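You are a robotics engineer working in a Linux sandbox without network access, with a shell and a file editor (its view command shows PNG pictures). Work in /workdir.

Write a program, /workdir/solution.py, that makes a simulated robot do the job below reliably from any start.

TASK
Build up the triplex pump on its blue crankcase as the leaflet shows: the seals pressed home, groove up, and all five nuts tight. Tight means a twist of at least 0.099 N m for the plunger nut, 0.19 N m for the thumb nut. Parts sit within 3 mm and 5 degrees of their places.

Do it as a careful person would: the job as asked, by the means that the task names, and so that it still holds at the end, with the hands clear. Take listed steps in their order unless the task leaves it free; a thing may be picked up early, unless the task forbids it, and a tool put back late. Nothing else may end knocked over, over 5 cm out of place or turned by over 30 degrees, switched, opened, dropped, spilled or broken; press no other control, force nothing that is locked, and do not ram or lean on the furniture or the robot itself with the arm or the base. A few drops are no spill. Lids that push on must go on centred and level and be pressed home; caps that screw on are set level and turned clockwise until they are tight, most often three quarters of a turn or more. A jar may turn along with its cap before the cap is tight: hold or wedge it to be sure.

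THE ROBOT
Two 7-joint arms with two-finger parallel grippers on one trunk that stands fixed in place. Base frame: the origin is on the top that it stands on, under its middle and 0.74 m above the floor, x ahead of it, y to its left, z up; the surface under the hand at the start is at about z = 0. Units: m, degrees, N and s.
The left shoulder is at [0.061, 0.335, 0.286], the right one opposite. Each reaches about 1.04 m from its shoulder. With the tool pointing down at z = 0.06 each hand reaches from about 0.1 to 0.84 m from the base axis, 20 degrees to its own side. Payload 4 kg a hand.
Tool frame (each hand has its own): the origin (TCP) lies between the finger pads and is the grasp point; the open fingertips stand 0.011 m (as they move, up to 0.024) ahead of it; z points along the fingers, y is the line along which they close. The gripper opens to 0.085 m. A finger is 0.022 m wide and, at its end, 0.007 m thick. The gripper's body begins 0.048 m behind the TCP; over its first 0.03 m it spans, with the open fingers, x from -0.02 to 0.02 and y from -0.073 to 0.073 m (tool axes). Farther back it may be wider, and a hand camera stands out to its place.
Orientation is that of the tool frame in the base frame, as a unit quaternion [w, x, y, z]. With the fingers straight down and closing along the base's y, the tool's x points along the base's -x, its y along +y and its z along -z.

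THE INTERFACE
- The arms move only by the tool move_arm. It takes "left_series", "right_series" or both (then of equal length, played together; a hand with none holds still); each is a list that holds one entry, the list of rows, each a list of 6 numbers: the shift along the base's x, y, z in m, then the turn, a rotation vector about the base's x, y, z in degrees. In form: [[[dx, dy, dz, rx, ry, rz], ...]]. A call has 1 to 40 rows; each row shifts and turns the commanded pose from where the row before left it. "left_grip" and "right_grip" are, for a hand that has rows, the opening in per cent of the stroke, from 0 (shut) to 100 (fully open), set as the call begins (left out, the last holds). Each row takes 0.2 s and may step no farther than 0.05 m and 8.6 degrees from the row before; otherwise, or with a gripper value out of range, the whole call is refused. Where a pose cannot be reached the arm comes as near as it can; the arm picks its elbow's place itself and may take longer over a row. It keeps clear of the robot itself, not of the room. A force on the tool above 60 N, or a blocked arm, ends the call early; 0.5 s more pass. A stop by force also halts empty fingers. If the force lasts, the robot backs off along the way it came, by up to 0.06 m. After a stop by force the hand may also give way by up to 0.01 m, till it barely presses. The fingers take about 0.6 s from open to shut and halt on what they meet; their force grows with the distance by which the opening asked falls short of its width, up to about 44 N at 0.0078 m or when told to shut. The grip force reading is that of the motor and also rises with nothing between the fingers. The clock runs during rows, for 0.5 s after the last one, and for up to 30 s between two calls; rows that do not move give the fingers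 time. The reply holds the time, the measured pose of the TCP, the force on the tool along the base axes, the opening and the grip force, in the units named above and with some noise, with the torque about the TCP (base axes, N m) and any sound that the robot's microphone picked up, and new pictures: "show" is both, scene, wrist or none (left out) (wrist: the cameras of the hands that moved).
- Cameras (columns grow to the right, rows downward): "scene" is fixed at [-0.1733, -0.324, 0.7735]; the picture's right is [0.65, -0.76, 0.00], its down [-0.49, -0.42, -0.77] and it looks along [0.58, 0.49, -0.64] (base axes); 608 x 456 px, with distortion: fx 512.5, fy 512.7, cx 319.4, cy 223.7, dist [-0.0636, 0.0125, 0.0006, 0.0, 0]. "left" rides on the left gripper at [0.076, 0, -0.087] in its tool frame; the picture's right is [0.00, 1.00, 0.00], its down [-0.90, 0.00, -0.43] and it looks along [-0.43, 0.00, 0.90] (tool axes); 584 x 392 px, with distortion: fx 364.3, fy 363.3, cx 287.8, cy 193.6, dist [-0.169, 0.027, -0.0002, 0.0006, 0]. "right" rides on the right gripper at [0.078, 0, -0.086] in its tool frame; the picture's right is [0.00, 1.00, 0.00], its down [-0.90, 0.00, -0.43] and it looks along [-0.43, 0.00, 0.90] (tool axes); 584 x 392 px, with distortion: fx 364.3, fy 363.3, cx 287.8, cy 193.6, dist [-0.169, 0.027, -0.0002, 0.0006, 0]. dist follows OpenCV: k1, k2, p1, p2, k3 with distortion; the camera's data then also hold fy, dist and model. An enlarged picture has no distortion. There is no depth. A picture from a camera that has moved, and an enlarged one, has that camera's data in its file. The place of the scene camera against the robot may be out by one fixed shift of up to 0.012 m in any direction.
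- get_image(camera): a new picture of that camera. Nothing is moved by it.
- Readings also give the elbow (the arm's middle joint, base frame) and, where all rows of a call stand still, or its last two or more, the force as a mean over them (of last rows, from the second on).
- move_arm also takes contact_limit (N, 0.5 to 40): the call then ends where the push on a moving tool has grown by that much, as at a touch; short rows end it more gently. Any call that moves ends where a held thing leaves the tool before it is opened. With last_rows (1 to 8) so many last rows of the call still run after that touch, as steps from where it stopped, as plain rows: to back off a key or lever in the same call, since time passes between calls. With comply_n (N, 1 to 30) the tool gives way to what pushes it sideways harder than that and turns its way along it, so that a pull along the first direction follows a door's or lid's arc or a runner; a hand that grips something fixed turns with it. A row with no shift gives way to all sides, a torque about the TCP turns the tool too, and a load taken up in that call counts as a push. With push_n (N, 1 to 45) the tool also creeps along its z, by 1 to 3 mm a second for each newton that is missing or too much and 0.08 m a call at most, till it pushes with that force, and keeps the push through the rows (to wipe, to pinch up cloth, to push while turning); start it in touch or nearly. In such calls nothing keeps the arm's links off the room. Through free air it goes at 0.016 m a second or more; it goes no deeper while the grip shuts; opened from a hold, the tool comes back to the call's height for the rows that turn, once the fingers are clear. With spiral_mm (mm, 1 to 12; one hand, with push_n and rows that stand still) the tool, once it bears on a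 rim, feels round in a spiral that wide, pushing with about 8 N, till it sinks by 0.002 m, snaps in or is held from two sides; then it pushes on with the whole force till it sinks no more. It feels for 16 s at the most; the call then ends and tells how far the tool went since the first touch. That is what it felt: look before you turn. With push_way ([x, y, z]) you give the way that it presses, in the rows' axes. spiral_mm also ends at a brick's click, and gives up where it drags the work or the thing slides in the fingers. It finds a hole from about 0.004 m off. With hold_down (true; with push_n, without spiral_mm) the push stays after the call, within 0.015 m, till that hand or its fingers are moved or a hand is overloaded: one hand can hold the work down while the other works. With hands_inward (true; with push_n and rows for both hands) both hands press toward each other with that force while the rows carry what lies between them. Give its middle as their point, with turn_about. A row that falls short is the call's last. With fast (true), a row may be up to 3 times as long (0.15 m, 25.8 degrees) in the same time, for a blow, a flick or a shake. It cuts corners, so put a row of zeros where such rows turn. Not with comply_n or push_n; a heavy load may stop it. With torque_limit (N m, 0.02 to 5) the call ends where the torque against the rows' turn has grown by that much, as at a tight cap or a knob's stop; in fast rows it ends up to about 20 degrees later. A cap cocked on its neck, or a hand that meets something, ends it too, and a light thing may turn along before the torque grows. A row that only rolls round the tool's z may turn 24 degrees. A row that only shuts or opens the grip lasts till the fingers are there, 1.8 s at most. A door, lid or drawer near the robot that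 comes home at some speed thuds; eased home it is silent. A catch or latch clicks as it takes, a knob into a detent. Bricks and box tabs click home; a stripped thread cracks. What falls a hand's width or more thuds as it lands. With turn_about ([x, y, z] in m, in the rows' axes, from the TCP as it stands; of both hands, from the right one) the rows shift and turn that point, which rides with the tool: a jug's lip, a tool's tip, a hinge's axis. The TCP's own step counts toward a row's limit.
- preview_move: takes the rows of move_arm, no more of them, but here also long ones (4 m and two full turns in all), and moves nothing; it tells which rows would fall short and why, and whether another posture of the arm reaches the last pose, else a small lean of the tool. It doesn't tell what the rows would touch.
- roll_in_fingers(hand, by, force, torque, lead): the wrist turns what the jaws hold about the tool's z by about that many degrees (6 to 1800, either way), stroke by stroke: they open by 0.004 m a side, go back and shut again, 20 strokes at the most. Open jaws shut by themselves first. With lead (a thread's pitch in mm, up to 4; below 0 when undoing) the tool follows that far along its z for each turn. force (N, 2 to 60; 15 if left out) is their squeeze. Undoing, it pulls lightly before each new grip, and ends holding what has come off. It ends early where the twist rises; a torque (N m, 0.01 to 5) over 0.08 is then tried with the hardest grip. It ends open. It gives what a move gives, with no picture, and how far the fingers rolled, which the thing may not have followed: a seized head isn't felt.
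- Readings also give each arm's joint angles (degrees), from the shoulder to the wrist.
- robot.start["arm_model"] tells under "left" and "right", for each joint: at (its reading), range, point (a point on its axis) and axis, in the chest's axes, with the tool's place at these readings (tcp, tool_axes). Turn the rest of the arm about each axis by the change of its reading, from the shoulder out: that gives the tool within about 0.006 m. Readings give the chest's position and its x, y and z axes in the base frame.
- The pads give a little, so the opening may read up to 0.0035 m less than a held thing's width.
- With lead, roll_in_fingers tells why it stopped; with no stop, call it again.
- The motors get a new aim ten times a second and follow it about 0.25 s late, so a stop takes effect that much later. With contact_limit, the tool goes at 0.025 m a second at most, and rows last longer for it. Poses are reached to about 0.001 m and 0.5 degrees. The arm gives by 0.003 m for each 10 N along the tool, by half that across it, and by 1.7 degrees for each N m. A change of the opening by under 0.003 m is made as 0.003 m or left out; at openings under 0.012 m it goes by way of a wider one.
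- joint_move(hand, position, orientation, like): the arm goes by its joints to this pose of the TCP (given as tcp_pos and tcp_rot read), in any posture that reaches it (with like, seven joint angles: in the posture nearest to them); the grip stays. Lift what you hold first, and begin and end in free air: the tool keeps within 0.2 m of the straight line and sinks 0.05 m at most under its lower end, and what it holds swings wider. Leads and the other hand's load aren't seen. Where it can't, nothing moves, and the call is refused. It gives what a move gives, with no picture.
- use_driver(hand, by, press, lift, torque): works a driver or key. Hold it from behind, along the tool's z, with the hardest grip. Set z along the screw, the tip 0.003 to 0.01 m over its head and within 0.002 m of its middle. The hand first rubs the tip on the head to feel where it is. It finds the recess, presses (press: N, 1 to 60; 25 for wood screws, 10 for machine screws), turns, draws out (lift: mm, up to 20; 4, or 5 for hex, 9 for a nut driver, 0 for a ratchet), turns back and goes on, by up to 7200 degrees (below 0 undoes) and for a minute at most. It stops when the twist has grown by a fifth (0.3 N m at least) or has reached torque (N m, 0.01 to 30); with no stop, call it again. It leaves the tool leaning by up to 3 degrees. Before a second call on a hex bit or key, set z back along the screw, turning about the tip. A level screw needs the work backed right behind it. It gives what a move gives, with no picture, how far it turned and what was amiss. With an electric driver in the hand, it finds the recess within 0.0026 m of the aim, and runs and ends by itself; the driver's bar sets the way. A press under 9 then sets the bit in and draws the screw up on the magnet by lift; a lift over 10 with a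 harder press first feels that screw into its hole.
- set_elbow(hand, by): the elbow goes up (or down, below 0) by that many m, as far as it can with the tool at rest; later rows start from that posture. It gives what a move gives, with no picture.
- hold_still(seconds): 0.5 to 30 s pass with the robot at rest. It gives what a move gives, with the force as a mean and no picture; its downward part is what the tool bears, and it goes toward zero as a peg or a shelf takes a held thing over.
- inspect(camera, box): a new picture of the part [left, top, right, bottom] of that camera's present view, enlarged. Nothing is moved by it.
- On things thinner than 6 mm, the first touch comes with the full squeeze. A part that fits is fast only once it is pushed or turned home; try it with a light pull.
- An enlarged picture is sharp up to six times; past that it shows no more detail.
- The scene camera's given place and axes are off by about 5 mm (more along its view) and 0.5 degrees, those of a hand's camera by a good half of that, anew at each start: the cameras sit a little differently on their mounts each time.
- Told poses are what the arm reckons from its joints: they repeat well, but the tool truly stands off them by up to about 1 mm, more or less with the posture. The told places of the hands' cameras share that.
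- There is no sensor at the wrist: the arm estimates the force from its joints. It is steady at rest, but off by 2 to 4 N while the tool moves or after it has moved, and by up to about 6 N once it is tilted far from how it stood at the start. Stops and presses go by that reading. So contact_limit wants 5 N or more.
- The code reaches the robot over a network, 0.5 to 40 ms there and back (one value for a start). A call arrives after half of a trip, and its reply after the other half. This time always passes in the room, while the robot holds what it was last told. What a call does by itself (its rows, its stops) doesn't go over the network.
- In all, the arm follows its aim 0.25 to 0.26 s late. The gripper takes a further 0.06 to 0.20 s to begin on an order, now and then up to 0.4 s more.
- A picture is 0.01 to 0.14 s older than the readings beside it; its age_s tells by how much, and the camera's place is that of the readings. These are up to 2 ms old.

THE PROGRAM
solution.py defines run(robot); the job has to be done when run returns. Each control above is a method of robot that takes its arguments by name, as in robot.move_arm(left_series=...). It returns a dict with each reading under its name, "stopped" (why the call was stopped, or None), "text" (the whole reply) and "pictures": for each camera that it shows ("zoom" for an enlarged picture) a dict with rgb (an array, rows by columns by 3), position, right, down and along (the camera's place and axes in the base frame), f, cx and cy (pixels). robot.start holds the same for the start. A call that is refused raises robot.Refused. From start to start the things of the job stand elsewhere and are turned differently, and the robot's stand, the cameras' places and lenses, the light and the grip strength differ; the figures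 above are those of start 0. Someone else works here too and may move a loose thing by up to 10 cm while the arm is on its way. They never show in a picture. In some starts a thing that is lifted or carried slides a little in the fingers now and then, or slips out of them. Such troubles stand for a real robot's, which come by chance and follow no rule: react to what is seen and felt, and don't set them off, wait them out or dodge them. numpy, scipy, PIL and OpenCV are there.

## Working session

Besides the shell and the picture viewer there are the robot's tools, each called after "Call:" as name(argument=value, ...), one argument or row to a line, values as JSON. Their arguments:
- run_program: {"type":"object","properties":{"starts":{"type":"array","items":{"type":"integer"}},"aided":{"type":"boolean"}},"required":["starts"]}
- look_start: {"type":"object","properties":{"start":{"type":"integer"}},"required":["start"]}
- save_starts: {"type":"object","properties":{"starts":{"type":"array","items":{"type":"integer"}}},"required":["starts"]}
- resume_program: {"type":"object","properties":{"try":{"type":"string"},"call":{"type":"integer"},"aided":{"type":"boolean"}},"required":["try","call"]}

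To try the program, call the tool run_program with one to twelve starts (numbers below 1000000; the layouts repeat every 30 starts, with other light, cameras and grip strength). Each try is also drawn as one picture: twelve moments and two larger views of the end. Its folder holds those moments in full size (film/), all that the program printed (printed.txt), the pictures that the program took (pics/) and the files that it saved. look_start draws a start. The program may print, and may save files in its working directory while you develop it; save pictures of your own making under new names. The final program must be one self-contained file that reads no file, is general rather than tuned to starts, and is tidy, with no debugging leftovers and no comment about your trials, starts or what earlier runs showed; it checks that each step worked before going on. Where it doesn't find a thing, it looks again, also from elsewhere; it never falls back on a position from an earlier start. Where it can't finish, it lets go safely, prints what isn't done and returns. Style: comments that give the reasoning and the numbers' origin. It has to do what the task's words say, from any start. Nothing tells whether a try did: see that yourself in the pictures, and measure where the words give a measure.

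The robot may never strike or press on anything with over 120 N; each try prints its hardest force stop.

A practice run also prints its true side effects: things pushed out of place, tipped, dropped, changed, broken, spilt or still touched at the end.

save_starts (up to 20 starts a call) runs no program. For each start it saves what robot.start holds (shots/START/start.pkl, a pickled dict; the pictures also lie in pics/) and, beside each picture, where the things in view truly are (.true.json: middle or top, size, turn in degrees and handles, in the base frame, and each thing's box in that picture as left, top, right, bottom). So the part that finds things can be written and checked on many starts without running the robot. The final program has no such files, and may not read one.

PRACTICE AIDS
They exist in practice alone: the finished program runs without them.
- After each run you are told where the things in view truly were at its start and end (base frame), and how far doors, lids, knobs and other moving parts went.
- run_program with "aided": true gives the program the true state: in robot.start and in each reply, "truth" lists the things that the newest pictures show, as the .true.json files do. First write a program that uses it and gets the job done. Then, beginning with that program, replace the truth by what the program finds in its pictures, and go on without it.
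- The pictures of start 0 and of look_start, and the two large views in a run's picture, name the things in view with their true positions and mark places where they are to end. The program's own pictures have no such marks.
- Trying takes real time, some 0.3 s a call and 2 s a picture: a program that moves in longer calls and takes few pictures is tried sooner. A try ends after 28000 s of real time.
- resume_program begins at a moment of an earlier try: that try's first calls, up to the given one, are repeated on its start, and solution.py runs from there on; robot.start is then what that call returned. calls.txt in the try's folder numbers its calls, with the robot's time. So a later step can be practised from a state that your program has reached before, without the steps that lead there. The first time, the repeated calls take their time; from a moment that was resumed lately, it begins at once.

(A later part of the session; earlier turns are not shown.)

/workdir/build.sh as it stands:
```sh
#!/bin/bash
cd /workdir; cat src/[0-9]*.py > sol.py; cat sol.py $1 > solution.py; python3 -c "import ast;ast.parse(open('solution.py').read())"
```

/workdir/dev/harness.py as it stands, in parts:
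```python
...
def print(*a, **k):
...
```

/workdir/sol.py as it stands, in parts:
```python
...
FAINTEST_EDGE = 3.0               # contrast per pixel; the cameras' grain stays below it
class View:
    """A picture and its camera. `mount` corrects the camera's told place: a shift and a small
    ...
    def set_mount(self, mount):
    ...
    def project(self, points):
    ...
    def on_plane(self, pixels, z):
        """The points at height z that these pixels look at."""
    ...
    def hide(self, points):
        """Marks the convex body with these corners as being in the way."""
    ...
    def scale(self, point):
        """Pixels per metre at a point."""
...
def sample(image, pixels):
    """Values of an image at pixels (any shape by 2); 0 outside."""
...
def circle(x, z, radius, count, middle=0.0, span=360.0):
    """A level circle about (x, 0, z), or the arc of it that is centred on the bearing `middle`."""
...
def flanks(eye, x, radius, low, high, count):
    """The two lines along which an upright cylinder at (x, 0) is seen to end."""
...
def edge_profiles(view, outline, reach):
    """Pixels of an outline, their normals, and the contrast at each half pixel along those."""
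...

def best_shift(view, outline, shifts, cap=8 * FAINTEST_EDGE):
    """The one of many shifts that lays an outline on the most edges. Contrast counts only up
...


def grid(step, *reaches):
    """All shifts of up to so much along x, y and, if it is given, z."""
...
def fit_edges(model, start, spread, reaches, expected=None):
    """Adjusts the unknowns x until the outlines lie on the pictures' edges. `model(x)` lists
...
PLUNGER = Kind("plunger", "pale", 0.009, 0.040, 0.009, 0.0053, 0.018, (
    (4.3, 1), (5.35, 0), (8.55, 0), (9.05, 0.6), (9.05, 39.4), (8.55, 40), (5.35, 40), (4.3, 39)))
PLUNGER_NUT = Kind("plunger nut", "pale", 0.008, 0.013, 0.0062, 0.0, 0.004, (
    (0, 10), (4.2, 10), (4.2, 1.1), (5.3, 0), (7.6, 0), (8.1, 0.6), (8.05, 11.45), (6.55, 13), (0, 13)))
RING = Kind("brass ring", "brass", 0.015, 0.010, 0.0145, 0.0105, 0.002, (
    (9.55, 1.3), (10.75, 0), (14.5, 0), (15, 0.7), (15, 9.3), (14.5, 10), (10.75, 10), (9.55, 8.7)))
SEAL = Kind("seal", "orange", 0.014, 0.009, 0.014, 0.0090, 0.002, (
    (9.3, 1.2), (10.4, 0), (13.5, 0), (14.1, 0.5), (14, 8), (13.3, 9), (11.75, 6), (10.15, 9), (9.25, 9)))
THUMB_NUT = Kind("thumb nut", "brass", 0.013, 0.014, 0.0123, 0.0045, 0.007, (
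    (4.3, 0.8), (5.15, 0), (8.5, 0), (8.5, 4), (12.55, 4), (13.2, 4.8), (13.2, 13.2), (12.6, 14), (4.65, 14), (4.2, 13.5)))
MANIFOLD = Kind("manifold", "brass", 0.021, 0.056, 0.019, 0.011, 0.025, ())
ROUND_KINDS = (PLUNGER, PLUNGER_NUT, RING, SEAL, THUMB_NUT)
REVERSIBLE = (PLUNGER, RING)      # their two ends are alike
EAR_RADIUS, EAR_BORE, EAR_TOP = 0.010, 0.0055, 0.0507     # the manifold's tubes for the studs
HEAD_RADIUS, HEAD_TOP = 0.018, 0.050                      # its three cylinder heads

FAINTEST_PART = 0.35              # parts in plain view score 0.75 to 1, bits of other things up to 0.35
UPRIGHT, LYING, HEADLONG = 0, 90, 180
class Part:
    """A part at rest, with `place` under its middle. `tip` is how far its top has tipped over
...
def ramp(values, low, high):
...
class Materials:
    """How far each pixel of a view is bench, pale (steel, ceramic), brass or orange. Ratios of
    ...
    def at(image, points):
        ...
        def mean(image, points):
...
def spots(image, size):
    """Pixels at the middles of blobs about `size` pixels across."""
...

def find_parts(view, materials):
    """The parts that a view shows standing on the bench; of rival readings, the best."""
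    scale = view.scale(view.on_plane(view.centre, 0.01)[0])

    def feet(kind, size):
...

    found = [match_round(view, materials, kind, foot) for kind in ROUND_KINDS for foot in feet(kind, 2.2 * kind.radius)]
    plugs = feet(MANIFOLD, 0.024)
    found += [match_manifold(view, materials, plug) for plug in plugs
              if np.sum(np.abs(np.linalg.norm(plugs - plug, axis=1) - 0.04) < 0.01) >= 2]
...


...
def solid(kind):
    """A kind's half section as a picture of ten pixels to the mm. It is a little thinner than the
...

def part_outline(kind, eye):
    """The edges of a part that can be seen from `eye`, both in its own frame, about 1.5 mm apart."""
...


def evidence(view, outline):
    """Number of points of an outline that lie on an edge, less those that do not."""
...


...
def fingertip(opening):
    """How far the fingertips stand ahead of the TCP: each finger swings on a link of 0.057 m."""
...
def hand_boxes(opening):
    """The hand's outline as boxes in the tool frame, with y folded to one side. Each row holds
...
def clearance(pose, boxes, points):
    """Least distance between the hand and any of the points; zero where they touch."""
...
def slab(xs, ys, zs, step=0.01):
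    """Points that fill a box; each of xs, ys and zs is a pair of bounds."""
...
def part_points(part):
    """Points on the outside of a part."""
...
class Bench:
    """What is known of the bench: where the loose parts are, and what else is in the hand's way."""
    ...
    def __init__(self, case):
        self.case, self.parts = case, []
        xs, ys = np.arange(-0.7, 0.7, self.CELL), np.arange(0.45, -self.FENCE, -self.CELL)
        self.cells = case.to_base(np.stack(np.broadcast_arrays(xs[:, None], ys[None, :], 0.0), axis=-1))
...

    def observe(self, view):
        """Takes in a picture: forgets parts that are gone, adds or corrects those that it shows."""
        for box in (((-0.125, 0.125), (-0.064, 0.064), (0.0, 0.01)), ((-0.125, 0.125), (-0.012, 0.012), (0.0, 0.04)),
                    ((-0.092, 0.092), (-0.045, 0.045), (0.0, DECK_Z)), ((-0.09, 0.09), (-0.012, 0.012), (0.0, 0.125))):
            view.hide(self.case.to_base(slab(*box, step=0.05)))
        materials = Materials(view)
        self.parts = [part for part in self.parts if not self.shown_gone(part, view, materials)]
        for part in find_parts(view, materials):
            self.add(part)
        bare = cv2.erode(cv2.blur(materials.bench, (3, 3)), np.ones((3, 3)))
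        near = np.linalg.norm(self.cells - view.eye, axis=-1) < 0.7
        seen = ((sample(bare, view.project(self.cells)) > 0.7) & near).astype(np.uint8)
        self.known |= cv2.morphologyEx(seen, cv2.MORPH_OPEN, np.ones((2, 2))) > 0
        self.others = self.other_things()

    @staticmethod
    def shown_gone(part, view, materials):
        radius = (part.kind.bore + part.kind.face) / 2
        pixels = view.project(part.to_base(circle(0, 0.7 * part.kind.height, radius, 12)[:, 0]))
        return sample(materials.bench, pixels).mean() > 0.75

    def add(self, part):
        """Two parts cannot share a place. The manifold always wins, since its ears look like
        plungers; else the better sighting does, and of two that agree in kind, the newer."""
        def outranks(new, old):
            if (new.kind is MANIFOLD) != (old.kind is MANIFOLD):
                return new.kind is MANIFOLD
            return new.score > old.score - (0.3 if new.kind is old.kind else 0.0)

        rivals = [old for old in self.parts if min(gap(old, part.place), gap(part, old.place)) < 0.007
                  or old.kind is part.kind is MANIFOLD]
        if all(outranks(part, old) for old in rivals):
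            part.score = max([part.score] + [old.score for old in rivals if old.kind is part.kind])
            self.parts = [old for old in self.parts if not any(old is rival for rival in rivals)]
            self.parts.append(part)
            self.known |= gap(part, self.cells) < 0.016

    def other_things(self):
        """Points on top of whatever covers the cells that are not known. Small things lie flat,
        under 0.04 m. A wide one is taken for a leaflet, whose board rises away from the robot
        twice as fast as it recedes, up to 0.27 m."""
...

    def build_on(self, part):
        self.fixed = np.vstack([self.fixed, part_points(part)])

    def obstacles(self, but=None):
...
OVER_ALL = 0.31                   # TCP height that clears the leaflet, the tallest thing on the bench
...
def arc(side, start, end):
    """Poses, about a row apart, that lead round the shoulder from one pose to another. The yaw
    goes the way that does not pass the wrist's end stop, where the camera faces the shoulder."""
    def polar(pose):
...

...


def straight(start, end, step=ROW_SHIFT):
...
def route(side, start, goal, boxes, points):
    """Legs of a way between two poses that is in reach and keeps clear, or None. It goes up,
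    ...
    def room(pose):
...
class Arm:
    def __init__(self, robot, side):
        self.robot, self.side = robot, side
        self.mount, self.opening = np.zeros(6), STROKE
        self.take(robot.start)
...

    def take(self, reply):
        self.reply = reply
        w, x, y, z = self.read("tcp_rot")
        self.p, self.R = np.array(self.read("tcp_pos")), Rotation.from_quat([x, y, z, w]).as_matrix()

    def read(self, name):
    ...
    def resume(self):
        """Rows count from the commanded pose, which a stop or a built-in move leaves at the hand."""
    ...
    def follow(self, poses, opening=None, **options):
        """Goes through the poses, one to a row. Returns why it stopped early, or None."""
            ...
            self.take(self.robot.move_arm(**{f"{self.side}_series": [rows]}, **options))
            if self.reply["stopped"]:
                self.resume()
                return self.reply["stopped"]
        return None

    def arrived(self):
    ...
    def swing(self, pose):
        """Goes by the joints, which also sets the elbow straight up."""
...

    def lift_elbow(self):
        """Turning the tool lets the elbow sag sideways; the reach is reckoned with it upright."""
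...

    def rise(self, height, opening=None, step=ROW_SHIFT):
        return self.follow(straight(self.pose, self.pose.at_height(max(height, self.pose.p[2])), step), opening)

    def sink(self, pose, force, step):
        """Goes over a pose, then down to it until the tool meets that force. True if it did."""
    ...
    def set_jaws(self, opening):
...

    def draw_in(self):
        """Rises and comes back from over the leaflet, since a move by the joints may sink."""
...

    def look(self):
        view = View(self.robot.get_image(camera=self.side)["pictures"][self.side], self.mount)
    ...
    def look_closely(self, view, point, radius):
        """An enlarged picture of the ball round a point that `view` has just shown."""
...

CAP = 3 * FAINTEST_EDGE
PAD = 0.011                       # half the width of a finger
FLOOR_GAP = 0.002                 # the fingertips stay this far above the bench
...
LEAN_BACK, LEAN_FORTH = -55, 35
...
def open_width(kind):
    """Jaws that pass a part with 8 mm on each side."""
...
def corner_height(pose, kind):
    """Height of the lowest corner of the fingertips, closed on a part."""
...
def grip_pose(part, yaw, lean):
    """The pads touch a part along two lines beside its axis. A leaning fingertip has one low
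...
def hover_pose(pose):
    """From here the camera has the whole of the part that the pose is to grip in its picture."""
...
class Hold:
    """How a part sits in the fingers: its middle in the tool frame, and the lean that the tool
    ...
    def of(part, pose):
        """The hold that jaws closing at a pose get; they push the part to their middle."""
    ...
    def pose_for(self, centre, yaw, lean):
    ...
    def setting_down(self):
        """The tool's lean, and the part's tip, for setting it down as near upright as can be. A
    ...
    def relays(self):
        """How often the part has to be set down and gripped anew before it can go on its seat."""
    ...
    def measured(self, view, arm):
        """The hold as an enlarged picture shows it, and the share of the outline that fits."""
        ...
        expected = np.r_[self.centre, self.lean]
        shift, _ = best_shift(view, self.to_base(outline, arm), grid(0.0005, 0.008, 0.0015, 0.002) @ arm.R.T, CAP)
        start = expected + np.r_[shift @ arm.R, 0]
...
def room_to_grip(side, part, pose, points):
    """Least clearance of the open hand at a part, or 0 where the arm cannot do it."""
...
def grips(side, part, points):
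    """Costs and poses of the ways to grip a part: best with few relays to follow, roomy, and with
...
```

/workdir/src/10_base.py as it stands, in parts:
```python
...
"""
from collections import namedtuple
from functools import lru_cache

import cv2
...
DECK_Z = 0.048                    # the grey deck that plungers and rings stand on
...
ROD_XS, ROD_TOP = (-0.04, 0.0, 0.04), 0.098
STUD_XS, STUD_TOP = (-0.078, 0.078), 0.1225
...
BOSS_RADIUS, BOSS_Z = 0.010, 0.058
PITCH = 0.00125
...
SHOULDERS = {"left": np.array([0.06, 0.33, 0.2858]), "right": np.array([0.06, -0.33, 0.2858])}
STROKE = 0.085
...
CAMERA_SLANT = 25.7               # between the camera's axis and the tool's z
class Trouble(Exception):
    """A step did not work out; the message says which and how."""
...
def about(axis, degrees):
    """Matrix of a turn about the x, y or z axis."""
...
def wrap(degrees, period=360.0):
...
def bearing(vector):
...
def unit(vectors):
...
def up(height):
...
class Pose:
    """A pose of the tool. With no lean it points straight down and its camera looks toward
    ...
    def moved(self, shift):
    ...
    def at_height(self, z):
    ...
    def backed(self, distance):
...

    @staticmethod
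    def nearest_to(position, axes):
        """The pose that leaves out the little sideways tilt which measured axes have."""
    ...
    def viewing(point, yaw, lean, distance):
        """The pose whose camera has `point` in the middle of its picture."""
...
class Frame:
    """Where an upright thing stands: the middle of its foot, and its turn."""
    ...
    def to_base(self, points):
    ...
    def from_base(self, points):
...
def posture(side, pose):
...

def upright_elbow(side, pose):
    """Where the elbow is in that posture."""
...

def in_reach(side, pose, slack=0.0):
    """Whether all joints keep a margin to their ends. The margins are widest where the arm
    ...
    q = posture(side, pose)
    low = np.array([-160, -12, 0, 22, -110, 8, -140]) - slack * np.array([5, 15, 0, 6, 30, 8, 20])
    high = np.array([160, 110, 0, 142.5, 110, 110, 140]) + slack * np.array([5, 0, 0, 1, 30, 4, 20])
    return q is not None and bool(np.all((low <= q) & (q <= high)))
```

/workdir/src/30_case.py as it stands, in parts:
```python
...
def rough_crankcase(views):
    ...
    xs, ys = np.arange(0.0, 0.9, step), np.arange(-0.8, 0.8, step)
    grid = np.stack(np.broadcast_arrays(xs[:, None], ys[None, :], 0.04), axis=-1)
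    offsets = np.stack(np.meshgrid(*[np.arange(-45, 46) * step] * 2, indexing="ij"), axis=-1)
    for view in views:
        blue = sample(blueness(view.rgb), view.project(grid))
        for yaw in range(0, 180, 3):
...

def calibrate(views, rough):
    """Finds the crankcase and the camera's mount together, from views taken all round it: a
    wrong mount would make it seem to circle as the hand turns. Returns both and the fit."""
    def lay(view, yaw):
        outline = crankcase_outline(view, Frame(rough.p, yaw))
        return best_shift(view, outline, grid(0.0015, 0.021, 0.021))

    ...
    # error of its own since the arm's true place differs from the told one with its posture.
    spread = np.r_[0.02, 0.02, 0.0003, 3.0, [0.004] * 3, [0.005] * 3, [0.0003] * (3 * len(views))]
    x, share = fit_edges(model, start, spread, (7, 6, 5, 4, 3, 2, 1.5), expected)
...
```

```bash
cd /workdir && python3 - <<'E'
def edit(p,*pairs):
    p='/workdir/src/'+p; s=open(p).read()
    for a,b in pairs:
        if isinstance(a,tuple):
            i=s.index(a[0]); j=s.index(a[1],i) if a[1] else len(s); s=s[:i]+b+s[j:]
        else:
            assert a in s,(p,a); s=s.replace(a,b)
    open(p,'w').write(s)
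open('/workdir/dev/edit.py','w').write('''def edit(p,*pairs):
    p='/workdir/src/'+p; s=open(p).read()
    for a,b in pairs:
        if isinstance(a,tuple):
            i=s.index(a[0]); j=s.index(a[1],i) if a[1] else len(s); s=s[:i]+b+s[j:]
        else:
            assert a in s,(p,a); s=s.replace(a,b)
    open(p,'w').write(s)
''')
edit('10_base.py',
 (('def upright_elbow','def in_reach'),''),
 ('8, -140]) - slack * np.array([5, 15, 0, 6, 30, 8, 20])','8, -155]) - slack * np.array([5, 15, 0, 6, 30, 8, 12])'),
 ('110, 110, 140]) + slack * np.array([5, 0, 0, 1, 30, 4, 20])','110, 110, 155]) + slack * np.array([5, 0, 0, 1, 30, 4, 12])'))
edit('25_edges.py',
 ('shifts, cap=8 * FAINTEST_EDGE):','shifts, cap=3 * FAINTEST_EDGE):'))
edit('30_case.py',
 ('grid(0.0015, 0.021, 0.021))','grid(0.0015, 0.021, 0.021), 8 * FAINTEST_EDGE)'),
 ('def calibrate(views, rough):','def calibrate(views, rough, doubt):'),
 ('''wrong mount would make it seem to circle as the hand turns. Returns both and the fit."""''','''wrong mount would make it seem to circle as the hand turns. `doubt` is how far off the rough
    place may be. Returns both, and the share of the outline that fits."""'''),
 ('np.r_[0.02, 0.02, 0.0003, 3.0,','np.r_[doubt, doubt, 0.0003, 3.0,'),
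 ('    grid = np.stack(np.broadcast','    level = np.stack(np.broadcast'),('view.project(grid))','view.project(level))'))
edit('65_grip.py',('CAP = 3 * FAINTEST_EDGE\n',''),(' @ arm.R.T, CAP)',' @ arm.R.T)'))
edit('45_shape.py',
 (('def part_outline','def evidence'),'''def seen_past(kind, points, eye):
    """Which of the points a round part leaves in sight of `eye`, all in the part's own frame."""
    rays = points[:, None] + unit(eye - points)[:, None] * np.arange(0.0004, 0.07, 0.0004)[:, None]
    cut = np.stack([np.hypot(rays[..., 0], rays[..., 1]), rays[..., 2] + 0.001], axis=-1)
    return sample(solid(kind), 1e4 * cut).max(axis=1) < 0.5


def part_outline(kind, eye):
    """The edges of a part that can be seen from `eye`, both in its own frame, about 1.5 mm apart."""
    if kind is MANIFOLD:
        return np.vstack([circle(x, HEAD_TOP, HEAD_RADIUS, 40) for x in ROD_XS]
                         + [circle(x, EAR_TOP, radius, 30) for x in STUD_XS for radius in (EAR_RADIUS, EAR_BORE)])
    corners = np.array(kind.section) / 1000
    wall = corners[corners[:, 0] > kind.radius - 0.0002, 1]
    edges = np.vstack([circle(0, z, radius, int(4000 * radius)) for radius, z in corners if radius > 0]
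                      + [flanks(eye, 0, kind.radius, wall.min(), wall.max(), int(np.ptp(wall) / 0.0015))])
    return edges[seen_past(kind, edges[:, 0], eye)]


'''),
 (('def evidence',None),'''def support(view, outline):
    """For each point of an outline: 1 if it lies on an edge, down to -1 if it does not."""
    _, _, steps, contrast = edge_profiles(view, outline, 3)
    on, beside = contrast[:, np.abs(steps) <= 1].max(axis=1), contrast.min(axis=1)
    return 2 * ramp(on - beside, 0.5 * FAINTEST_EDGE, 1.5 * FAINTEST_EDGE) - 1


def locate(view, guesses, shifts, screens=()):
    """Fits the best of some guesses at a part to an enlarged picture, where it may be off by any
    of the shifts and partly behind the parts `screens`. Returns the part and its outline's support."""
    def outline_of(part):
        outline = part_outline(part.kind, part.from_base(view.eye))
        for screen in screens:
            points = screen.from_base(part.to_base(outline[:, 0]))
            outline = outline[seen_past(screen.kind, points, screen.from_base(view.eye))]
        return outline

    laid = [(*best_shift(view, part.to_base(outline_of(part))[::2], shifts), part) for part in guesses]
    shift, _, part = max(laid, key=lambda fit: fit[1])
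    part = part.moved(shift)
    for reaches in ((4, 3, 3), (2, 1.5)):
        outline = outline_of(part)
        x, _ = fit_edges(lambda x: [(view, part.moved(x[:3], x[3]).to_base(outline))],
                         np.zeros(4), [0.002, 0.002, 0.0003, 5.0], reaches)
        part = part.moved(x[:3], x[3])
    return part, support(view, part.to_base(outline))


def identify(view, guess):
    """The part that an enlarged picture shows near a guess, whichever way up it is; or None. The
    way up that accounts for the most edges wins: a seal's groove, a thumb nut's collar and a
    plunger nut's hole each add some."""
    kind, place = guess.kind, guess.place * [1, 1, 0]
    ways = [[Part(kind, place, guess.yaw)]]
    if kind is not MANIFOLD:
        ways.append([Part(kind, place, guess.yaw + turn, LYING) for turn in range(0, 180, 12)])
    if kind is not MANIFOLD and kind not in REVERSIBLE:
        ways.append([Part(kind, place, 0.0, HEADLONG)])
        ways.append([Part(kind, place, guess.yaw + turn, LYING) for turn in range(180, 360, 12)])
    fits = [locate(view, guesses, grid(0.0005, 0.008, 0.008)) for guesses in ways]
    print('identify', kind.name, *[f"{p.tip}/{wrap(p.yaw):.0f}:{v.sum():.0f}/{len(v)}" for p, v in fits])
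    part, votes = max(fits, key=lambda fit: fit[1].sum())
    return part.moved(up(-part.place[2])) if votes.mean() > 0.25 else None
'''))
edit('40_parts.py',
 ('def find_parts(view, materials):\n    """The parts that a view shows standing on the bench; of rival readings, the best."""',
  'def find_parts(view, materials, kinds):\n    """The parts of these kinds that a view shows standing on the bench; of rival readings, the best."""'),
 ('for kind in ROUND_KINDS for foot in feet(kind, 2.2 * kind.radius)]','for kind in kinds if kind is not MANIFOLD\n             for foot in feet(kind, 2.2 * kind.radius)]'),
 ('''    plugs = feet(MANIFOLD, 0.024)
''','''    plugs = feet(MANIFOLD, 0.024) if MANIFOLD in kinds else []
'''))
edit('50_space.py',
 ('''        self.case, self.parts = case, []
''','''        self.case, self.parts, self.built, self.mistakes = case, [], [], []
        self.kinds = (*ROUND_KINDS, MANIFOLD)     # those that are still wanted
'''),
 (('    def observe(self, view):','    @staticmethod'),'''    def observe(self, view):
        """Takes in a picture: forgets parts that are gone, adds or corrects those that it shows.
        Returns its materials."""
        for box in (((-0.125, 0.125), (-0.064, 0.064), (0.0, 0.01)), ((-0.125, 0.125), (-0.012, 0.012), (0.0, 0.04)),
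                    ((-0.092, 0.092), (-0.045, 0.045), (0.0, DECK_Z)), ((-0.09, 0.09), (-0.012, 0.012), (0.0, 0.125))):
            view.hide(self.case.to_base(slab(*box, step=0.05)))
        for part in self.built:
            view.hide(part_points(part))
        materials = Materials(view)
        self.parts = [part for part in self.parts if not self.shown_gone(part, view, materials)]
        for part in find_parts(view, materials, self.kinds):
            if self.credit(part) > FAINTEST_PART:
                self.add(part)
        bare = cv2.erode(cv2.blur(materials.bench, (3, 3)), np.ones((3, 3)))
        near = np.linalg.norm(self.cells - view.eye, axis=-1) < 0.7
        seen = ((sample(bare, view.project(self.cells)) > 0.7) & near).astype(np.uint8)
        self.known |= cv2.morphologyEx(seen, cv2.MORPH_OPEN, np.ones((2, 2))) > 0
        self.others = self.other_things()
        return materials

    def credit(self, part):
        """A sighting's score, less something for each time that a close look did not bear it out."""
        return part.score - 0.25 * sum(wrong.kind is part.kind and gap(wrong, part.place) < 0.005 for wrong in self.mistakes)

    def of_kind(self, kind):
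        return [part for part in self.parts if part.kind is kind]

    def remove(self, part):
        self.parts = [other for other in self.parts if other is not part]

    def strays(self, view, materials, kind):
        """Blobs of a kind's colour and size, on ground that was seen bare, that no sure part
        accounts for; the likeliest first. A part that has fallen over looks like that."""
        for part in self.parts:
            if part.score > SURE_PART:
                view.hide(part_points(part))
        found = [stray for stray in find_strays(view, materials, kind) if self.credit(stray) > FAINTEST_PART
                 and self.known[np.linalg.norm(self.cells - stray.place, axis=-1) < self.CELL].any()]
        return sorted(found, key=lambda stray: -self.credit(stray))

'''),
 (('    def add(self, part):','    def other_things'),'''    def add(self, part):
        """Two parts cannot share a place. The manifold always wins, since its ears look like
        plungers. Else the better sighting does, and of two that agree in kind, the newer; but
        only a close look tells which way up a part is."""
        def outranks(new, old):
            if (new.kind is MANIFOLD) != (old.kind is MANIFOLD):
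                return new.kind is MANIFOLD
            return new.score >= old.score - (0.3 if new.kind is old.kind and old.tip == UPRIGHT else 0.0)

        rivals = [old for old in self.parts if min(gap(old, part.place), gap(part, old.place)) < 0.007
                  or old.kind is part.kind is MANIFOLD]
        if all(outranks(part, old) for old in rivals):
            part.score = max([part.score] + [old.score for old in rivals if old.kind is part.kind])
            self.parts = [old for old in self.parts if old not in rivals] + [part]
            self.known |= gap(part, self.cells) < 0.016

'''),
 ('''    def build_on(self, part):
''','''    def build_on(self, part):
        self.built.append(part)
'''))
edit('40_parts.py',
 ('FAINTEST_PART = 0.35              # parts in plain view score 0.75 to 1, bits of other things up to 0.35',
  'SURE_PART, FAINTEST_PART = 0.75, 0.35     # parts in plain view score above the one, bits of other things below the other'))
open('/workdir/src/40_parts.py','a').write('''

def find_strays(view, materials, kind):
    """Blobs of a kind's colour and size with bench round them, whatever their shape."""
    size, colour = np.hypot(2 * kind.radius, kind.height), getattr(materials, kind.colour) * ~view.hidden
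    strays = []
    for pixel in spots(colour, 0.9 * size * view.scale(view.on_plane(view.centre, 0.01)[0])):
        centre = view.on_plane(pixel, min(kind.radius, kind.height))[0]
        inner, outer = (pixel + circle(0, 0, radius * view.scale(centre), 24)[:, 0, :2]
                        for radius in (0.4 * min(kind.radius, kind.height), size / 2 + 0.004))
        bench, foreign = sample(materials.bench, outer).mean(), sample(materials.foreign, outer).mean()
        score = min(1.0, 1.5 * sample(colour, inner).mean()) * bench / (bench + 2 * foreign + 0.1)
        if np.linalg.norm(centre - view.eye) < 0.6:
            strays.append(Part(kind, centre * [1, 1, 0], score=float(score)))
    return strays
''')
edit('60_arm.py',
 ('''goes the way that does not pass the wrist's end stop, where the camera faces the shoulder."""''','''goes the way that does not pass the wrist's end stop, where the camera looks outward."""'''),
 (('    def lift_elbow','    def rise'),'''    def wound_up(self):
        """Turning the tool swings the elbow sideways, while the reach is reckoned with it upright."""
        return abs(self.read("joint angles")[2]) > 55

'''),
 ('''            if self.reply["stopped"]:
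                self.resume()
''','''            if self.reply["stopped"]:
                self.resume()
                if "left the tool" in self.reply["stopped"]:
                    raise Trouble("the part slipped from the fingers")
'''),
 (('    def draw_in','    def look(self)'),'''    def home(self, toward):
        """A pose high over the bench from which a move by the joints, which may sink, is safe."""
        out = unit((toward - SHOULDERS[self.side]) * [1, 1, 0])
        return Pose(SHOULDERS[self.side] * [1, 1, 0] + 0.38 * out + up(0.36), bearing(-out))

    def draw_in(self):
        """Rises and comes back from wherever the hand is."""
        self.rise(0.33)
        self.follow(straight(self.pose, Pose(self.home(self.p).p, self.pose.yaw)))

'''))
E
cat > src/70_work.py <<'E'


# ---------------------------------------------------------------------------------------------
# Work on the bench: looking round, picking up, setting down

# Middles of views that cover the bench, in the crankcase frame.
SURVEY = ((-0.3, -0.1), (-0.3, 0.17), (0.0, 0.2), (0.3, 0.17), (0.3, -0.1), (0.0, -0.1))
LOOK_Z = 0.165                    # height of the empty hand's TCP over the crankcase
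CLOSE_Z = 0.14                    # and for a close look at the bench


class Worker:
    """The arm nearer to the crankcase does the job. The other is parked pointing up, and comes
    down only to pass on a part that the first cannot get at."""

    def __init__(self, robot):
        self.robot, self.hold = robot, None
        self.set_case(rough_crankcase([View(picture) for picture in robot.start["pictures"].values()])[0])
        near, far = sorted(SHOULDERS, key=lambda side: np.linalg.norm(SHOULDERS[side] - self.case.p))
        self.main, self.spare = Arm(robot, near), Arm(robot, far)
        self.arm = self.main

    def set_case(self, case):
        """The crankcase is the same from both sides; its y is taken to point to the robot's side."""
        self.case = case if case.from_base(up(0))[1] > 0 else Frame(case.p, case.yaw + 180)
        self.bench = Bench(self.case)

    def park(self, arm):
        """Up there the hand is clear of the wall and of all that the other arm does."""
        shoulder = SHOULDERS[arm.side]
        way = bearing(self.case.to_base([0, 0.15 if arm is self.spare else -0.05, 0]) - shoulder)
        arm.draw_in()
        arm.swing(Pose(shoulder + about("z", way) @ [0.42, 0, 0.70], way + 180, -105))

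    def change_to(self, arm):
        if arm is not self.arm:
            self.unwind()
            self.park(self.arm)
            self.arm = arm
            arm.swing(arm.home(self.case.p))
        if not arm.mount.any():
            views = [self.view_of(self.case.p + up(0.05), 0.22, arm.pose.yaw + turn) for turn in (-50, 50)]
            _, arm.mount, _ = calibrate([view for view in views if view], self.case, 0.0005)

    def way_to(self, pose, opening, points):
        boxes = self.hold.boxes() if self.hold else hand_boxes(opening or self.arm.opening)
        legs = route(self.arm.side, self.arm.pose, pose, boxes, self.bench.obstacles() if points is None else points)
        return legs and [pose for leg in legs for pose in leg + leg[-1:]]

    def unwind(self):
        """Goes home and sets the elbow upright."""
        arm, home = self.arm, self.arm.home(self.case.p)
        way = self.way_to(home, None, None)
        if way is None:
            arm.draw_in()
        elif arm.follow(way):
            raise Trouble(f"the hand met something on its way up: {arm.reply['stopped']}")
        arm.swing(home)

    def go(self, pose, opening=None, points=None):
        """Takes the hand to a pose, and waits till it stands still. False if there is no clear way."""
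        arm = self.arm
        for retry in (False, True):
            way = self.way_to(pose, opening, points)
            if way and (retry or arm.wound_up()):
                self.unwind()
                way = self.way_to(pose, opening, points)
            if way is None:
                return False
            if arm.follow(way, opening):
                raise Trouble(f"the hand met something on its way: {arm.reply['stopped']}")
            if arm.arrived():
                return True
            print('SHORT', arm.p - pose.p)
            arm.resume()
        return False

    def view_of(self, point, height, yaw=None):
        """A picture of a point from a height, as steep as can be and from near `yaw` if that is
        given. An upright upper arm is shunned, since the joints below and above it then wind up."""
        arm, options = self.arm, []
        points = self.bench.fixed if height >= OVER_ALL else self.bench.obstacles()
        for turn in range(0, 360, 15):
            for lean in range(-50, 21, 10):
                pose = Pose.viewing(point, turn, lean, 0.0)
                sight = pose.R @ about("y", -CAMERA_SLANT)[:, 2]
                pose = pose.moved(sight * (height - pose.p[2]) / sight[2])
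                if in_reach(arm.side, pose):
                    detour = 0.7 * len(arc(arm.side, arm.pose, pose)) if yaw is None else 0.4 * abs(wrap(turn - yaw))
                    options.append((abs(lean + CAMERA_SLANT) + detour + max(0, 10 - posture(arm.side, pose)[1]), pose))
        clear = (pose for _, pose in sorted(options, key=lambda option: option[0])
                 if clearance(pose, hand_boxes(STROKE), points) > 0.03)
        return arm.look() if any(self.go(pose, STROKE, points) for pose in islice(clear, 8)) else None

    def find_crankcase(self):
        """Finds it anew from straight above, then from four sides to calibrate the camera."""
        arm = self.arm
        arm.draw_in()
        ring = [Pose.viewing(self.case.p + up(0.05), yaw, 0, 0.27) for yaw in range(0, 360, 5)]
        ring = [pose for pose in ring if in_reach(arm.side, pose) and in_reach(arm.side, pose.at_height(OVER_ALL))]
        ring.sort(key=lambda pose: posture(arm.side, pose)[6], reverse=arm.read("joint angles")[6] > 0)
        arm.swing(ring[0].at_height(OVER_ALL))
        views = [arm.look()]
        case, score = rough_crankcase(views)
        self.set_case(case)
        for k in np.linspace(0, len(ring) - 1, 4).astype(int):
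            if self.go(Pose.viewing(self.case.p + up(0.05), ring[k].yaw, 0, 0.27), STROKE, self.bench.fixed):
                views.append(arm.look())
        case, arm.mount, share = calibrate(views, self.case, 0.02)
        print('case', score, case.p, case.yaw, arm.mount * 1000, share)
        self.set_case(case)
        for view in views:
            view.set_mount(arm.mount)
            self.bench.observe(view)

    def survey(self):
        for x, y in SURVEY:
            view = self.view_of(self.case.to_base([x, y, 0]), OVER_ALL)
            if view:
                self.bench.observe(view)

    def examine(self, guess):
        """Takes a close look at what the hand is over. Returns the part that it is, or None."""
        arm, bench = self.arm, self.bench
        view = arm.look()
        bench.observe(view)
        guess = next((part for part in bench.of_kind(guess.kind) if gap(guess, part.place) < 0.004), guess)
        part = identify(arm.look_closely(view, guess.centre, 0.1 if guess.kind is MANIFOLD else 0.04), guess)
        bench.remove(guess)
        if part:
            bench.add(part)
        else:
            bench.mistakes.append(guess)
        return part

    def search(self, kind, count, places, yaw=None):
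        """Looks at one place after another until `count` loose parts of a kind are known."""
        def done():
            return sum(part.score > SURE_PART for part in self.bench.of_kind(kind)) >= count

        for place in places:
            view = self.view_of(place, OVER_ALL, yaw)
            if view is None:
                continue
            for stray in self.bench.strays(view, self.bench.observe(view), kind)[:3]:
                print('stray', stray.place, stray.score)
                if not done() and self.view_of(stray.place + up(kind.radius), CLOSE_Z):
                    self.examine(stray)
            if done():
                return True
        return False

    def choices(self, arm, parts):
        """Ways for an arm to grip any of these parts, the best first."""
        options = [(cost + 3 * (1 - self.bench.credit(part)), part, pose) for part in parts
                   for cost, pose in grips(arm.side, part, self.bench.obstacles(part))]
        return [option[1:] for option in sorted(options, key=lambda option: option[0])]

    def approach(self, kind):
        """Brings the open hand over a loose part of that kind; returns the part and the pose to grip it in."""
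        for arm in (self.main, self.spare):
            choices = self.choices(arm, self.bench.of_kind(kind))
            if choices:
                self.change_to(arm)
            for part, pose in choices[:30]:
                if self.go(hover_pose(pose), open_width(kind)):
                    return part, pose
        raise Trouble(f"no {kind.name} is found where it can be gripped")

    def pick(self, kind):
        """Grips and lifts a loose part of that kind. Where the close look shows it otherwise than
        was thought, the grip is planned anew."""
        for _ in range(4):
            guess, planned = self.approach(kind)
            part = self.examine(guess)
            if part is None:
                raise Trouble(f"the {kind.name} is not where it was seen")
            turn = wrap(part.yaw - planned.yaw, 180) if kind is MANIFOLD or part.tip == LYING else 0.0
            pose = grip_pose(part, planned.yaw + turn, planned.lean)
            if (part.tip == guess.tip and Hold.of(part, pose).relays() <= Hold.of(guess, planned).relays()
                    and room_to_grip(self.arm.side, part, pose, self.bench.obstacles(part)) > 0.002):
                print('pick', kind.name, part.place, part.tip, round(part.yaw), 'pose', pose.yaw, pose.lean)
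                self.grip(part, pose)
                self.arm.rise(self.arm.p[2] + 0.04, step=0.015)
                return
        raise Trouble(f"the {kind.name} lies where it cannot be gripped")

    def grip(self, part, pose):
        arm = self.arm
        if arm.sink(pose, 10, 0.005) and arm.p[2] > pose.p[2] + 0.002:
            raise Trouble(f"the fingers met something on their way to the {part.kind.name}")
        arm.set_jaws(0.0)
        self.bench.remove(part)
        self.hold = Hold.of(part, Pose.nearest_to(arm.p, arm.R))
        if not self.holding():
            raise Trouble(f"the fingers did not close on the {part.kind.name}")

    def holding(self):
        return self.hold is not None and abs(self.arm.read("width") - 2 * self.hold.kind.radius) < 0.0025

    def measure_hold(self):
        """A part may have slid in the fingers since it was gripped."""
        hold, arm = self.hold, self.arm
        if not self.holding():
            raise Trouble(f"the {hold.kind.name} slipped from the fingers")
        close = arm.look_closely(arm.look(), arm.p + arm.R @ hold.centre, 0.1 if hold.kind is MANIFOLD else 0.03)
        seen, share = hold.measured(close, arm)
        print('hold', hold.kind.name, hold.centre * 1000, round(hold.lean, 1), 'slid', (seen.centre - hold.centre) * 1000, round(seen.lean - hold.lean, 1), 'share', round(share, 2))
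        if share > 0.35:
            self.hold = seen

    def free_spots(self, kind):
        """Places on the bench with room all round and in the working arm's reach, the nearest first."""
        points = self.bench.obstacles()
        points = points[points[:, 2] < 0.15, :2]
        places = [place for place in self.case.to_base(slab((-0.4, 0.4), (-0.05, 0.35), (0, 0), 0.03))
                  if 0.3 < np.linalg.norm((place - SHOULDERS[self.main.side])[:2]) < 0.6
                  and np.linalg.norm((place - SHOULDERS[self.arm.side])[:2]) < 0.7]
        enough = kind.radius + (0.1 if kind is MANIFOLD else 0.05)
        return sorted(places, key=lambda place: np.linalg.norm(place - self.arm.p)
                      - 30 * min(enough, np.linalg.norm(points - place[:2], axis=1).min()))

    def ways_to_set_down(self):
        """The part as it would rest, and the pose that leaves it so, wherever the working arm then
        has a grip on it that is a step ahead."""
        arm, hold, points = self.arm, self.hold, self.bench.obstacles()
        lean, tip = hold.setting_down()
        for place in self.free_spots(hold.kind)[:60]:
            for yaw in arm.pose.yaw + np.array(sorted(range(-150, 181, 30), key=abs)):
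                part = Part(hold.kind, place, yaw + 180 * (tip < 0), abs(tip))
                pose = hold.pose_for(part.centre, yaw, lean)
                pose = pose.moved(up(max(0.0, -corner_height(pose, hold.kind))))
                if room_to_grip(arm.side, part, pose, points) > 0.012 and clearance(pose, hold.boxes(), points) > 0.012:
                    following = min(grips(self.main.side, part, points), key=lambda option: option[0], default=None)
                    if following and Hold.of(part, following[1]).relays() <= part.tip // 90:
                        yield part, pose
                    elif part.tip != LYING and hold.kind is not MANIFOLD:
                        break

    def set_aside(self):
        """Sets the part in the hand down on a free spot of the bench, by touch."""
        arm = self.arm
        for part, pose in islice(self.ways_to_set_down(), 20):
            if self.go(pose.moved(up(0.04))):
                break
        else:
            raise Trouble(f"there is no room to set the {self.hold.kind.name} down")
        arm.follow(straight(arm.pose, pose.moved(up(0.015)), 0.01))
        arm.sink(pose.moved(up(-0.012)), 6, 0.0015)
        print('set down', part.place, part.tip, round(part.yaw), 'lean', pose.lean, (arm.p - pose.p) * 1000)
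        self.let_go()
        self.bench.add(part)
        arm.rise(arm.p[2] + 0.05, step=0.02)

    def let_go(self):
        kind, self.hold = self.hold.kind, None
        self.arm.set_jaws(open_width(kind))
E
rm src/70_job.py; cat > src/80_job.py <<'E'


# ---------------------------------------------------------------------------------------------
# The job

# Where each part's foot belongs, in the crankcase frame and in the leaflet's order.
Seat = namedtuple("Seat", "kind x z")
SEATS = [Seat(kind, x, z) for kind, xs, z in (
    (PLUNGER, ROD_XS, DECK_Z), (PLUNGER_NUT, ROD_XS, DECK_Z + PLUNGER.height), (RING, ROD_XS, DECK_Z),
    (SEAL, ROD_XS, DECK_Z + RING.height), (MANIFOLD, [0.0], BOSS_Z), (THUMB_NUT, STUD_XS, BOSS_Z + EAR_TOP)) for x in xs]

# A nut meets its thread `travel` above its seat. `twist` is well above what the task asks for;
# `least` leaves a fifth to spare, for pads that slide round the nut before they get that far.
Thread = namedtuple("Thread", "travel twist least")
THREADS = {PLUNGER_NUT: Thread(0.007, 0.18, 0.12), THUMB_NUT: Thread(0.0078, 0.30, 0.23)}

CARRY_Z = STUD_TOP + 0.012        # height of a part's foot when it arrives over its seat
LEAD_IN = 12                      # N: enough for the chamfers to lead a part onto its rod
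SEATED = 0.0025                   # touch and pictures each tell a height to about 1 mm


class Job(Worker):
    def begin(self):
        self.park(self.spare)
        self.find_crankcase()
        # With the camera looking along the row the jaws close across it, where there is room.
        self.along, self.across = (self.easier_yaw(self.case.yaw + turn) for turn in (0, 90))
        self.go(Pose(self.case.p + up(LOOK_Z), self.along), STROKE, self.bench.fixed)
        self.case = refit_crankcase(self.arm.look(), self.case)
        print('refit', self.case.p, self.case.yaw, self.along, self.across)
        self.survey()

    def easier_yaw(self, yaw):
        """Of a yaw and its opposite, the one with the wrist nearer the middle of its range."""
        return min((yaw, yaw + 180), key=lambda way: abs(posture(self.main.side, Pose(self.case.p + up(LOOK_Z), way))[6]))

    def part_at(self, seat, high=0.0):
        return Part(seat.kind, self.case.to_base([seat.x, 0, seat.z + high]), self.along)

    def pose_at(self, seat, high):
        """The pose that has the part in the hand so high above its seat."""
        lean = 0.0 if seat.kind in THREADS else self.hold.lean
        return self.hold.pose_for(self.part_at(seat, high).centre, self.along, lean)

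    def height_held(self, seat):
        return self.hold.to_base(up(0), self.arm)[2] - seat.z

    def height_seen(self, seat):
        """How far above its seat a look from the side shows the part on its rod, or None if it is not there."""
        arm, part = self.arm, self.part_at(seat)
        yaw = self.along if seat.kind is MANIFOLD else self.across
        if not self.go(Pose(self.case.to_base([seat.x, 0, LOOK_Z + 0.04 * (seat.kind is MANIFOLD)]), yaw), open_width(seat.kind)):
            raise Trouble("there is no way to the crankcase")
        play = (STUD_TOP if seat.kind in (MANIFOLD, THUMB_NUT) else ROD_TOP + 0.003) - seat.z
        close = arm.look_closely(arm.look(), part.centre + up(play / 2), 0.1 if seat.kind is MANIFOLD else 0.04)
        screens = [other for other in self.bench.built if other.kind in (PLUNGER, PLUNGER_NUT)]
        fits = [locate(close, [self.part_at(seat, high)], grid(0.0005, 0.001, 0.001, 0.001), screens)
                for high in np.arange(0.0, play + 0.001, 0.002)]
        seen, votes = max(fits, key=lambda fit: fit[1].sum())
        print('seen', seat.kind.name, seat.x, (seen.place - part.place) * 1000, f"{votes.sum():.0f}/{len(votes)}", f"home {fits[0][1].sum():.0f}")
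        return seen.place[2] - seat.z if votes.mean() > 0.25 else None

    def fetch(self, seat):
        """Brings a part over its seat, upright and in the working arm's fingers."""
        for _ in range(8):
            self.pick(seat.kind)
            if self.arm is self.main and not self.hold.relays():
                if not self.go(self.pose_at(seat, CARRY_Z - seat.z)):
                    raise Trouble("there is no way to the crankcase")
                self.measure_hold()
                if not self.hold.relays():
                    return
            self.set_aside()
        raise Trouble(f"the {seat.kind.name} cannot be got upright in the fingers")

    def lower(self, seat):
        """Lowers the part by touch. Where it bears on an edge, the hand feels round for the way in."""
        arm, rest = self.arm, THREADS[seat.kind].travel if seat.kind in THREADS else 0.0
        for spiral in (False, True, True):
            if spiral:
                arm.follow([arm.pose] * 2, push_n=LEAD_IN, spiral_mm=4)
                arm.resume()
            arm.sink(self.pose_at(seat, -0.012), LEAD_IN, 0.0025)
            print('lowered', seat.kind.name, seat.x, 'high', round((self.height_held(seat) - rest) * 1000, 1))
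            if self.holding() and self.height_held(seat) < rest + 0.003:
                return
        raise Trouble(f"the {seat.kind.name} does not go down onto its seat")

    def press(self, seat):
        """Presses a seal home with the fingertips, which pass the plunger with 2 mm to spare. Push
        fits take 30 N at the most, so the harder press is enough even if no snap is heard."""
        arm, gap = self.arm, 2 * PLUNGER.radius + 0.004
        on_top = Pose(self.part_at(seat, SEAL.height).place, self.along).backed(fingertip(gap))
        arm.follow(straight(arm.pose, on_top.moved(up(0.01)), 0.01))
        arm.set_jaws(gap)
        for force in (24, 38):
            arm.sink(on_top.moved(up(-0.02)), force, 0.0015)
            print('pressed', force, round((arm.p[2] - on_top.p[2]) * 1000, 1), arm.reply.get('heard'))
            pressed = abs(arm.p[2] - on_top.p[2]) < SEATED
            arm.follow([on_top.moved(up(0.004))])
            if "snap" in arm.heard:
                break
        arm.rise(LOOK_Z, open_width(SEAL), 0.025)
        if not pressed:
            raise Trouble("the seal does not go home")

    def screw(self, seat, high):
        """Runs a nut down from that height, two turns at a time with the hand set true again
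        between them. It is tight once the twist has risen twice with next to no turn between."""
        arm, thread = self.arm, THREADS[seat.kind]
        was_tight = False
        for _ in range(10):
            part = self.part_at(seat, max(high, 0.0))
            arm.follow(straight(arm.pose, grip_pose(part, arm.pose.yaw, 0)))
            twist = thread.twist if high > -1.5 * PITCH else thread.least
            reply = self.robot.roll_in_fingers(hand=arm.side, by=120 if was_tight else 720, force=20, torque=twist, lead=1000 * PITCH)
            arm.take(reply)
            arm.resume()
            high -= reply["fingers rolled"] / 360 * PITCH
            slipping = re.search(r"about ([\d.]+) N m", reply["stopped"] or "")
            tight = "torque asked" in (reply["stopped"] or "") or bool(slipping and float(slipping[1]) >= thread.least)
            if tight and was_tight and (slipping or reply["fingers rolled"] < 45):
                break
            was_tight = tight
        else:
            raise Trouble(f"the {seat.kind.name} does not get tight")
        print('screwed', high / PITCH)
        arm.rise(LOOK_Z, open_width(seat.kind), 0.025)

    def put_on(self, seat, high):
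        """Fits a part: a loose one, or the one that already sits so high on its rod."""
        self.arm.heard.clear()
        if high is None:
            self.fetch(seat)
        else:
            part = self.part_at(seat, high)
            pose = grip_pose(part, self.along, 0)
            if not self.go(pose.at_height(max(LOOK_Z, pose.p[2] + 0.04)), open_width(seat.kind)):
                raise Trouble("there is no way to the crankcase")
            self.grip(part, pose)
        self.lower(seat)
        high = self.height_held(seat)
        self.let_go()
        if seat.kind is SEAL:
            self.press(seat)
        elif seat.kind in THREADS:
            self.screw(seat, high)
        else:
            self.arm.rise(LOOK_Z, step=0.025)

    def recover(self, seat, count):
        """Frees the hand, and finds out where the part has got to. Returns its height if it is on its rod."""
        arm, place = self.arm, self.arm.p * [1, 1, 0]
        if self.holding():
            arm.rise(CARRY_Z + 0.05 if gap(self.part_at(seat), place) < 0.02 else 0.08, step=0.015)
            self.set_aside()
        else:
            self.hold = None
            arm.set_jaws(open_width(seat.kind))
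            arm.rise(min(arm.p[2] + 0.09, LOOK_Z + 0.02), step=0.025)
        high = None
        if arm is self.main and np.linalg.norm(place - self.case.p) < 0.15:
            high = self.height_seen(seat)
        if high is None and not self.search(seat.kind, count, [place]) and not self.bench.of_kind(seat.kind):
            places = sorted(self.case.to_base([(x, y, 0) for x, y in SURVEY]), key=lambda spot: np.linalg.norm(spot - place))
            self.search(seat.kind, 1, places, self.along + 100 * len(self.bench.mistakes))
        return high

    def fit(self, seat, count):
        """Puts a part on its seat and sees that it is there; `count` of its kind are still loose."""
        high, trouble = None, None
        for _ in range(12):
            try:
                if trouble:
                    trouble, high = None, self.recover(seat, count)
                self.put_on(seat, high)
                high = self.height_seen(seat)
                if high is None or high > SEATED:
                    raise Trouble(f"the {seat.kind.name} is not seen on its seat")
                self.bench.build_on(self.part_at(seat))
                return
            except Trouble as error:
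                print('TROUBLE', error)
                trouble = error
        raise trouble


def run(robot):
    job = Job(robot)
    job.begin()
    for done, seat in enumerate(SEATS):
        job.bench.kinds = {later.kind for later in SEATS[done:]}
        job.fit(seat, sum(later.kind is seat.kind for later in SEATS[done:]))
    job.arm.rise(OVER_ALL)
E
python3 - <<'E'
import sys;sys.path[:0]=['/workdir/dev']
from edit import edit
edit('10_base.py',('from collections import namedtuple\nfrom functools import lru_cache\n','import re\nfrom collections import namedtuple\nfrom functools import lru_cache\nfrom itertools import islice\n'))
edit('60_arm.py',('self.mount, self.opening = np.zeros(6), STROKE','self.mount, self.opening, self.heard = np.zeros(6), STROKE, set()'),
 ('        self.reply = reply\n','        self.reply = reply\n        self.heard.update(re.findall(r"\\w+", str(reply.get("heard", ""))))\n'))
E
./build.sh; python3 -m pyflakes sol.py 2>&1 | head
```

```text
python3.13: No module named pyflakes
```

```bash
cd /workdir && cat > dev/exp1.py <<'E'


def _truth(job, kind, place):
    T = [t for t in SPY.log[-1][2].get('truth', []) if np.hypot(*(np.array(t['centre']) - place)[:2]) < 0.03 and t['centre'][2] < 0.03 and t['size'][0] < 0.04]
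    print('TRUE', kind.name, place, [(t['name'], t['centre'], t['tilt'], t['yaw']) for t in T])

def _tip_over(job, kind, part, tip):
    """Turns a part a quarter turn toward lying or standing on its head."""
    arm, bench = job.arm, job.bench
    for again in range(2):
        yaws = part.yaw + np.array([0, 180]) if part.tip == LYING else np.arange(0, 360, 10)
        O = [(room_to_grip(arm.side, part, q, bench.obstacles(part)), q) for lean in (LEAN_BACK, LEAN_FORTH) for q in [grip_pose(part, y, lean) for y in yaws]
             if tip == 90 or abs(Hold.of(part, q).lean) > 100]
        pref = LEAN_BACK if np.random.rand() < .5 else LEAN_FORTH
        O = sorted([o for o in O if o[0] > 0.006], key=lambda o: -min(o[0], .02) - .01 * (o[1].lean == pref) + abs(posture(arm.side, o[1])[6]) / 1e5)
        q = next((q for r, q in O[:10] if job.go(hover_pose(q), open_width(kind))), None)
        if q is not None: break
        if part.tip == LYING and not again:
            part = part.moved(0, 180); continue
        return None
    seen = job.examine(part)
    if seen and seen.tip == part.tip:
        part = seen if part.tip != LYING or abs(wrap(seen.yaw - part.yaw)) < 90 else seen.moved(0, 180)
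        bench.remove(seen)
    q = grip_pose(part, q.yaw + (wrap(part.yaw - q.yaw, 180) if part.tip == LYING else 0), q.lean)
    job.grip(part, q); arm.rise(arm.p[2] + 0.04, step=0.015)
    other = LEAN_FORTH + LEAN_BACK - q.lean
    job.hold.setting_down = lambda: (other, 180 if tip == 180 else int(q.lean - other))
    job.set_aside()
    return bench.parts[-1]

def _study(job, kind, part):
    bench = job.bench
    count = len(bench.of_kind(kind)); bench.remove(part)
    found = job.search(kind, count, [part.place + [0.05, -0.04, 0]]); print('FOUND', found); _truth(job, kind, part.place)
    y0 = job.arm.pose.yaw
    for turn, h in ((70, CLOSE_Z), (-70, CLOSE_Z), (120, OVER_ALL)):
        v = job.view_of(part.place + (0 if h == CLOSE_Z else np.array([-.08, .05, 0])), h, y0 + turn)
        if v and h == CLOSE_Z: identify(job.arm.look_closely(v, part.centre, 0.04), part)
    new = [p for p in bench.of_kind(kind) if np.linalg.norm(p.place - part.place) < .015]
    if new and new[0].tip == part.tip and (part.tip != LYING or abs(wrap(new[0].yaw - part.yaw)) < 30): return new[0]
    print('RESTORED')
    for p in new: bench.remove(p)
    bench.add(part); return part

def _run(robot):
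    job = Job(robot); job.begin(); bench = job.bench
    for kind in (SEAL, PLUNGER_NUT, THUMB_NUT, RING, PLUNGER):
        print('=====', kind.name)
        try:
            part = None
            for p in sorted(bench.of_kind(kind), key=lambda p: -p.score):
                part = _tip_over(job, kind, p, 90)
                if part: break
            part = _study(job, kind, part)
            if kind not in REVERSIBLE:
                p = _tip_over(job, kind, part, 180)
                part = _study(job, kind, p) if p else part
            others = [p for p in bench.of_kind(kind) if p is not part]
            choices = job.choices
            job.choices = lambda arm, parts: choices(arm, [p for p in parts if all(np.linalg.norm(p.place - o.place) > .012 for o in others)])
            for _ in range(5):
                job.pick(kind); done = not job.hold.relays(); job.measure_hold(); job.set_aside()
                if done: print('UPRIGHT AGAIN'); break
        except Exception:
            print(_tb.format_exc()); job.hold = None; job.arm.set_jaws(0.05); job.arm.rise(0.16)
            job.search(kind, 9, [job.arm.p * [1, 1, 0]])
        job.__dict__.pop('choices', None)
E
cat dev/harness.py dev/exp1.py > /tmp/h.py; ./build.sh /tmp/h.py
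```

```text
(no output)
```

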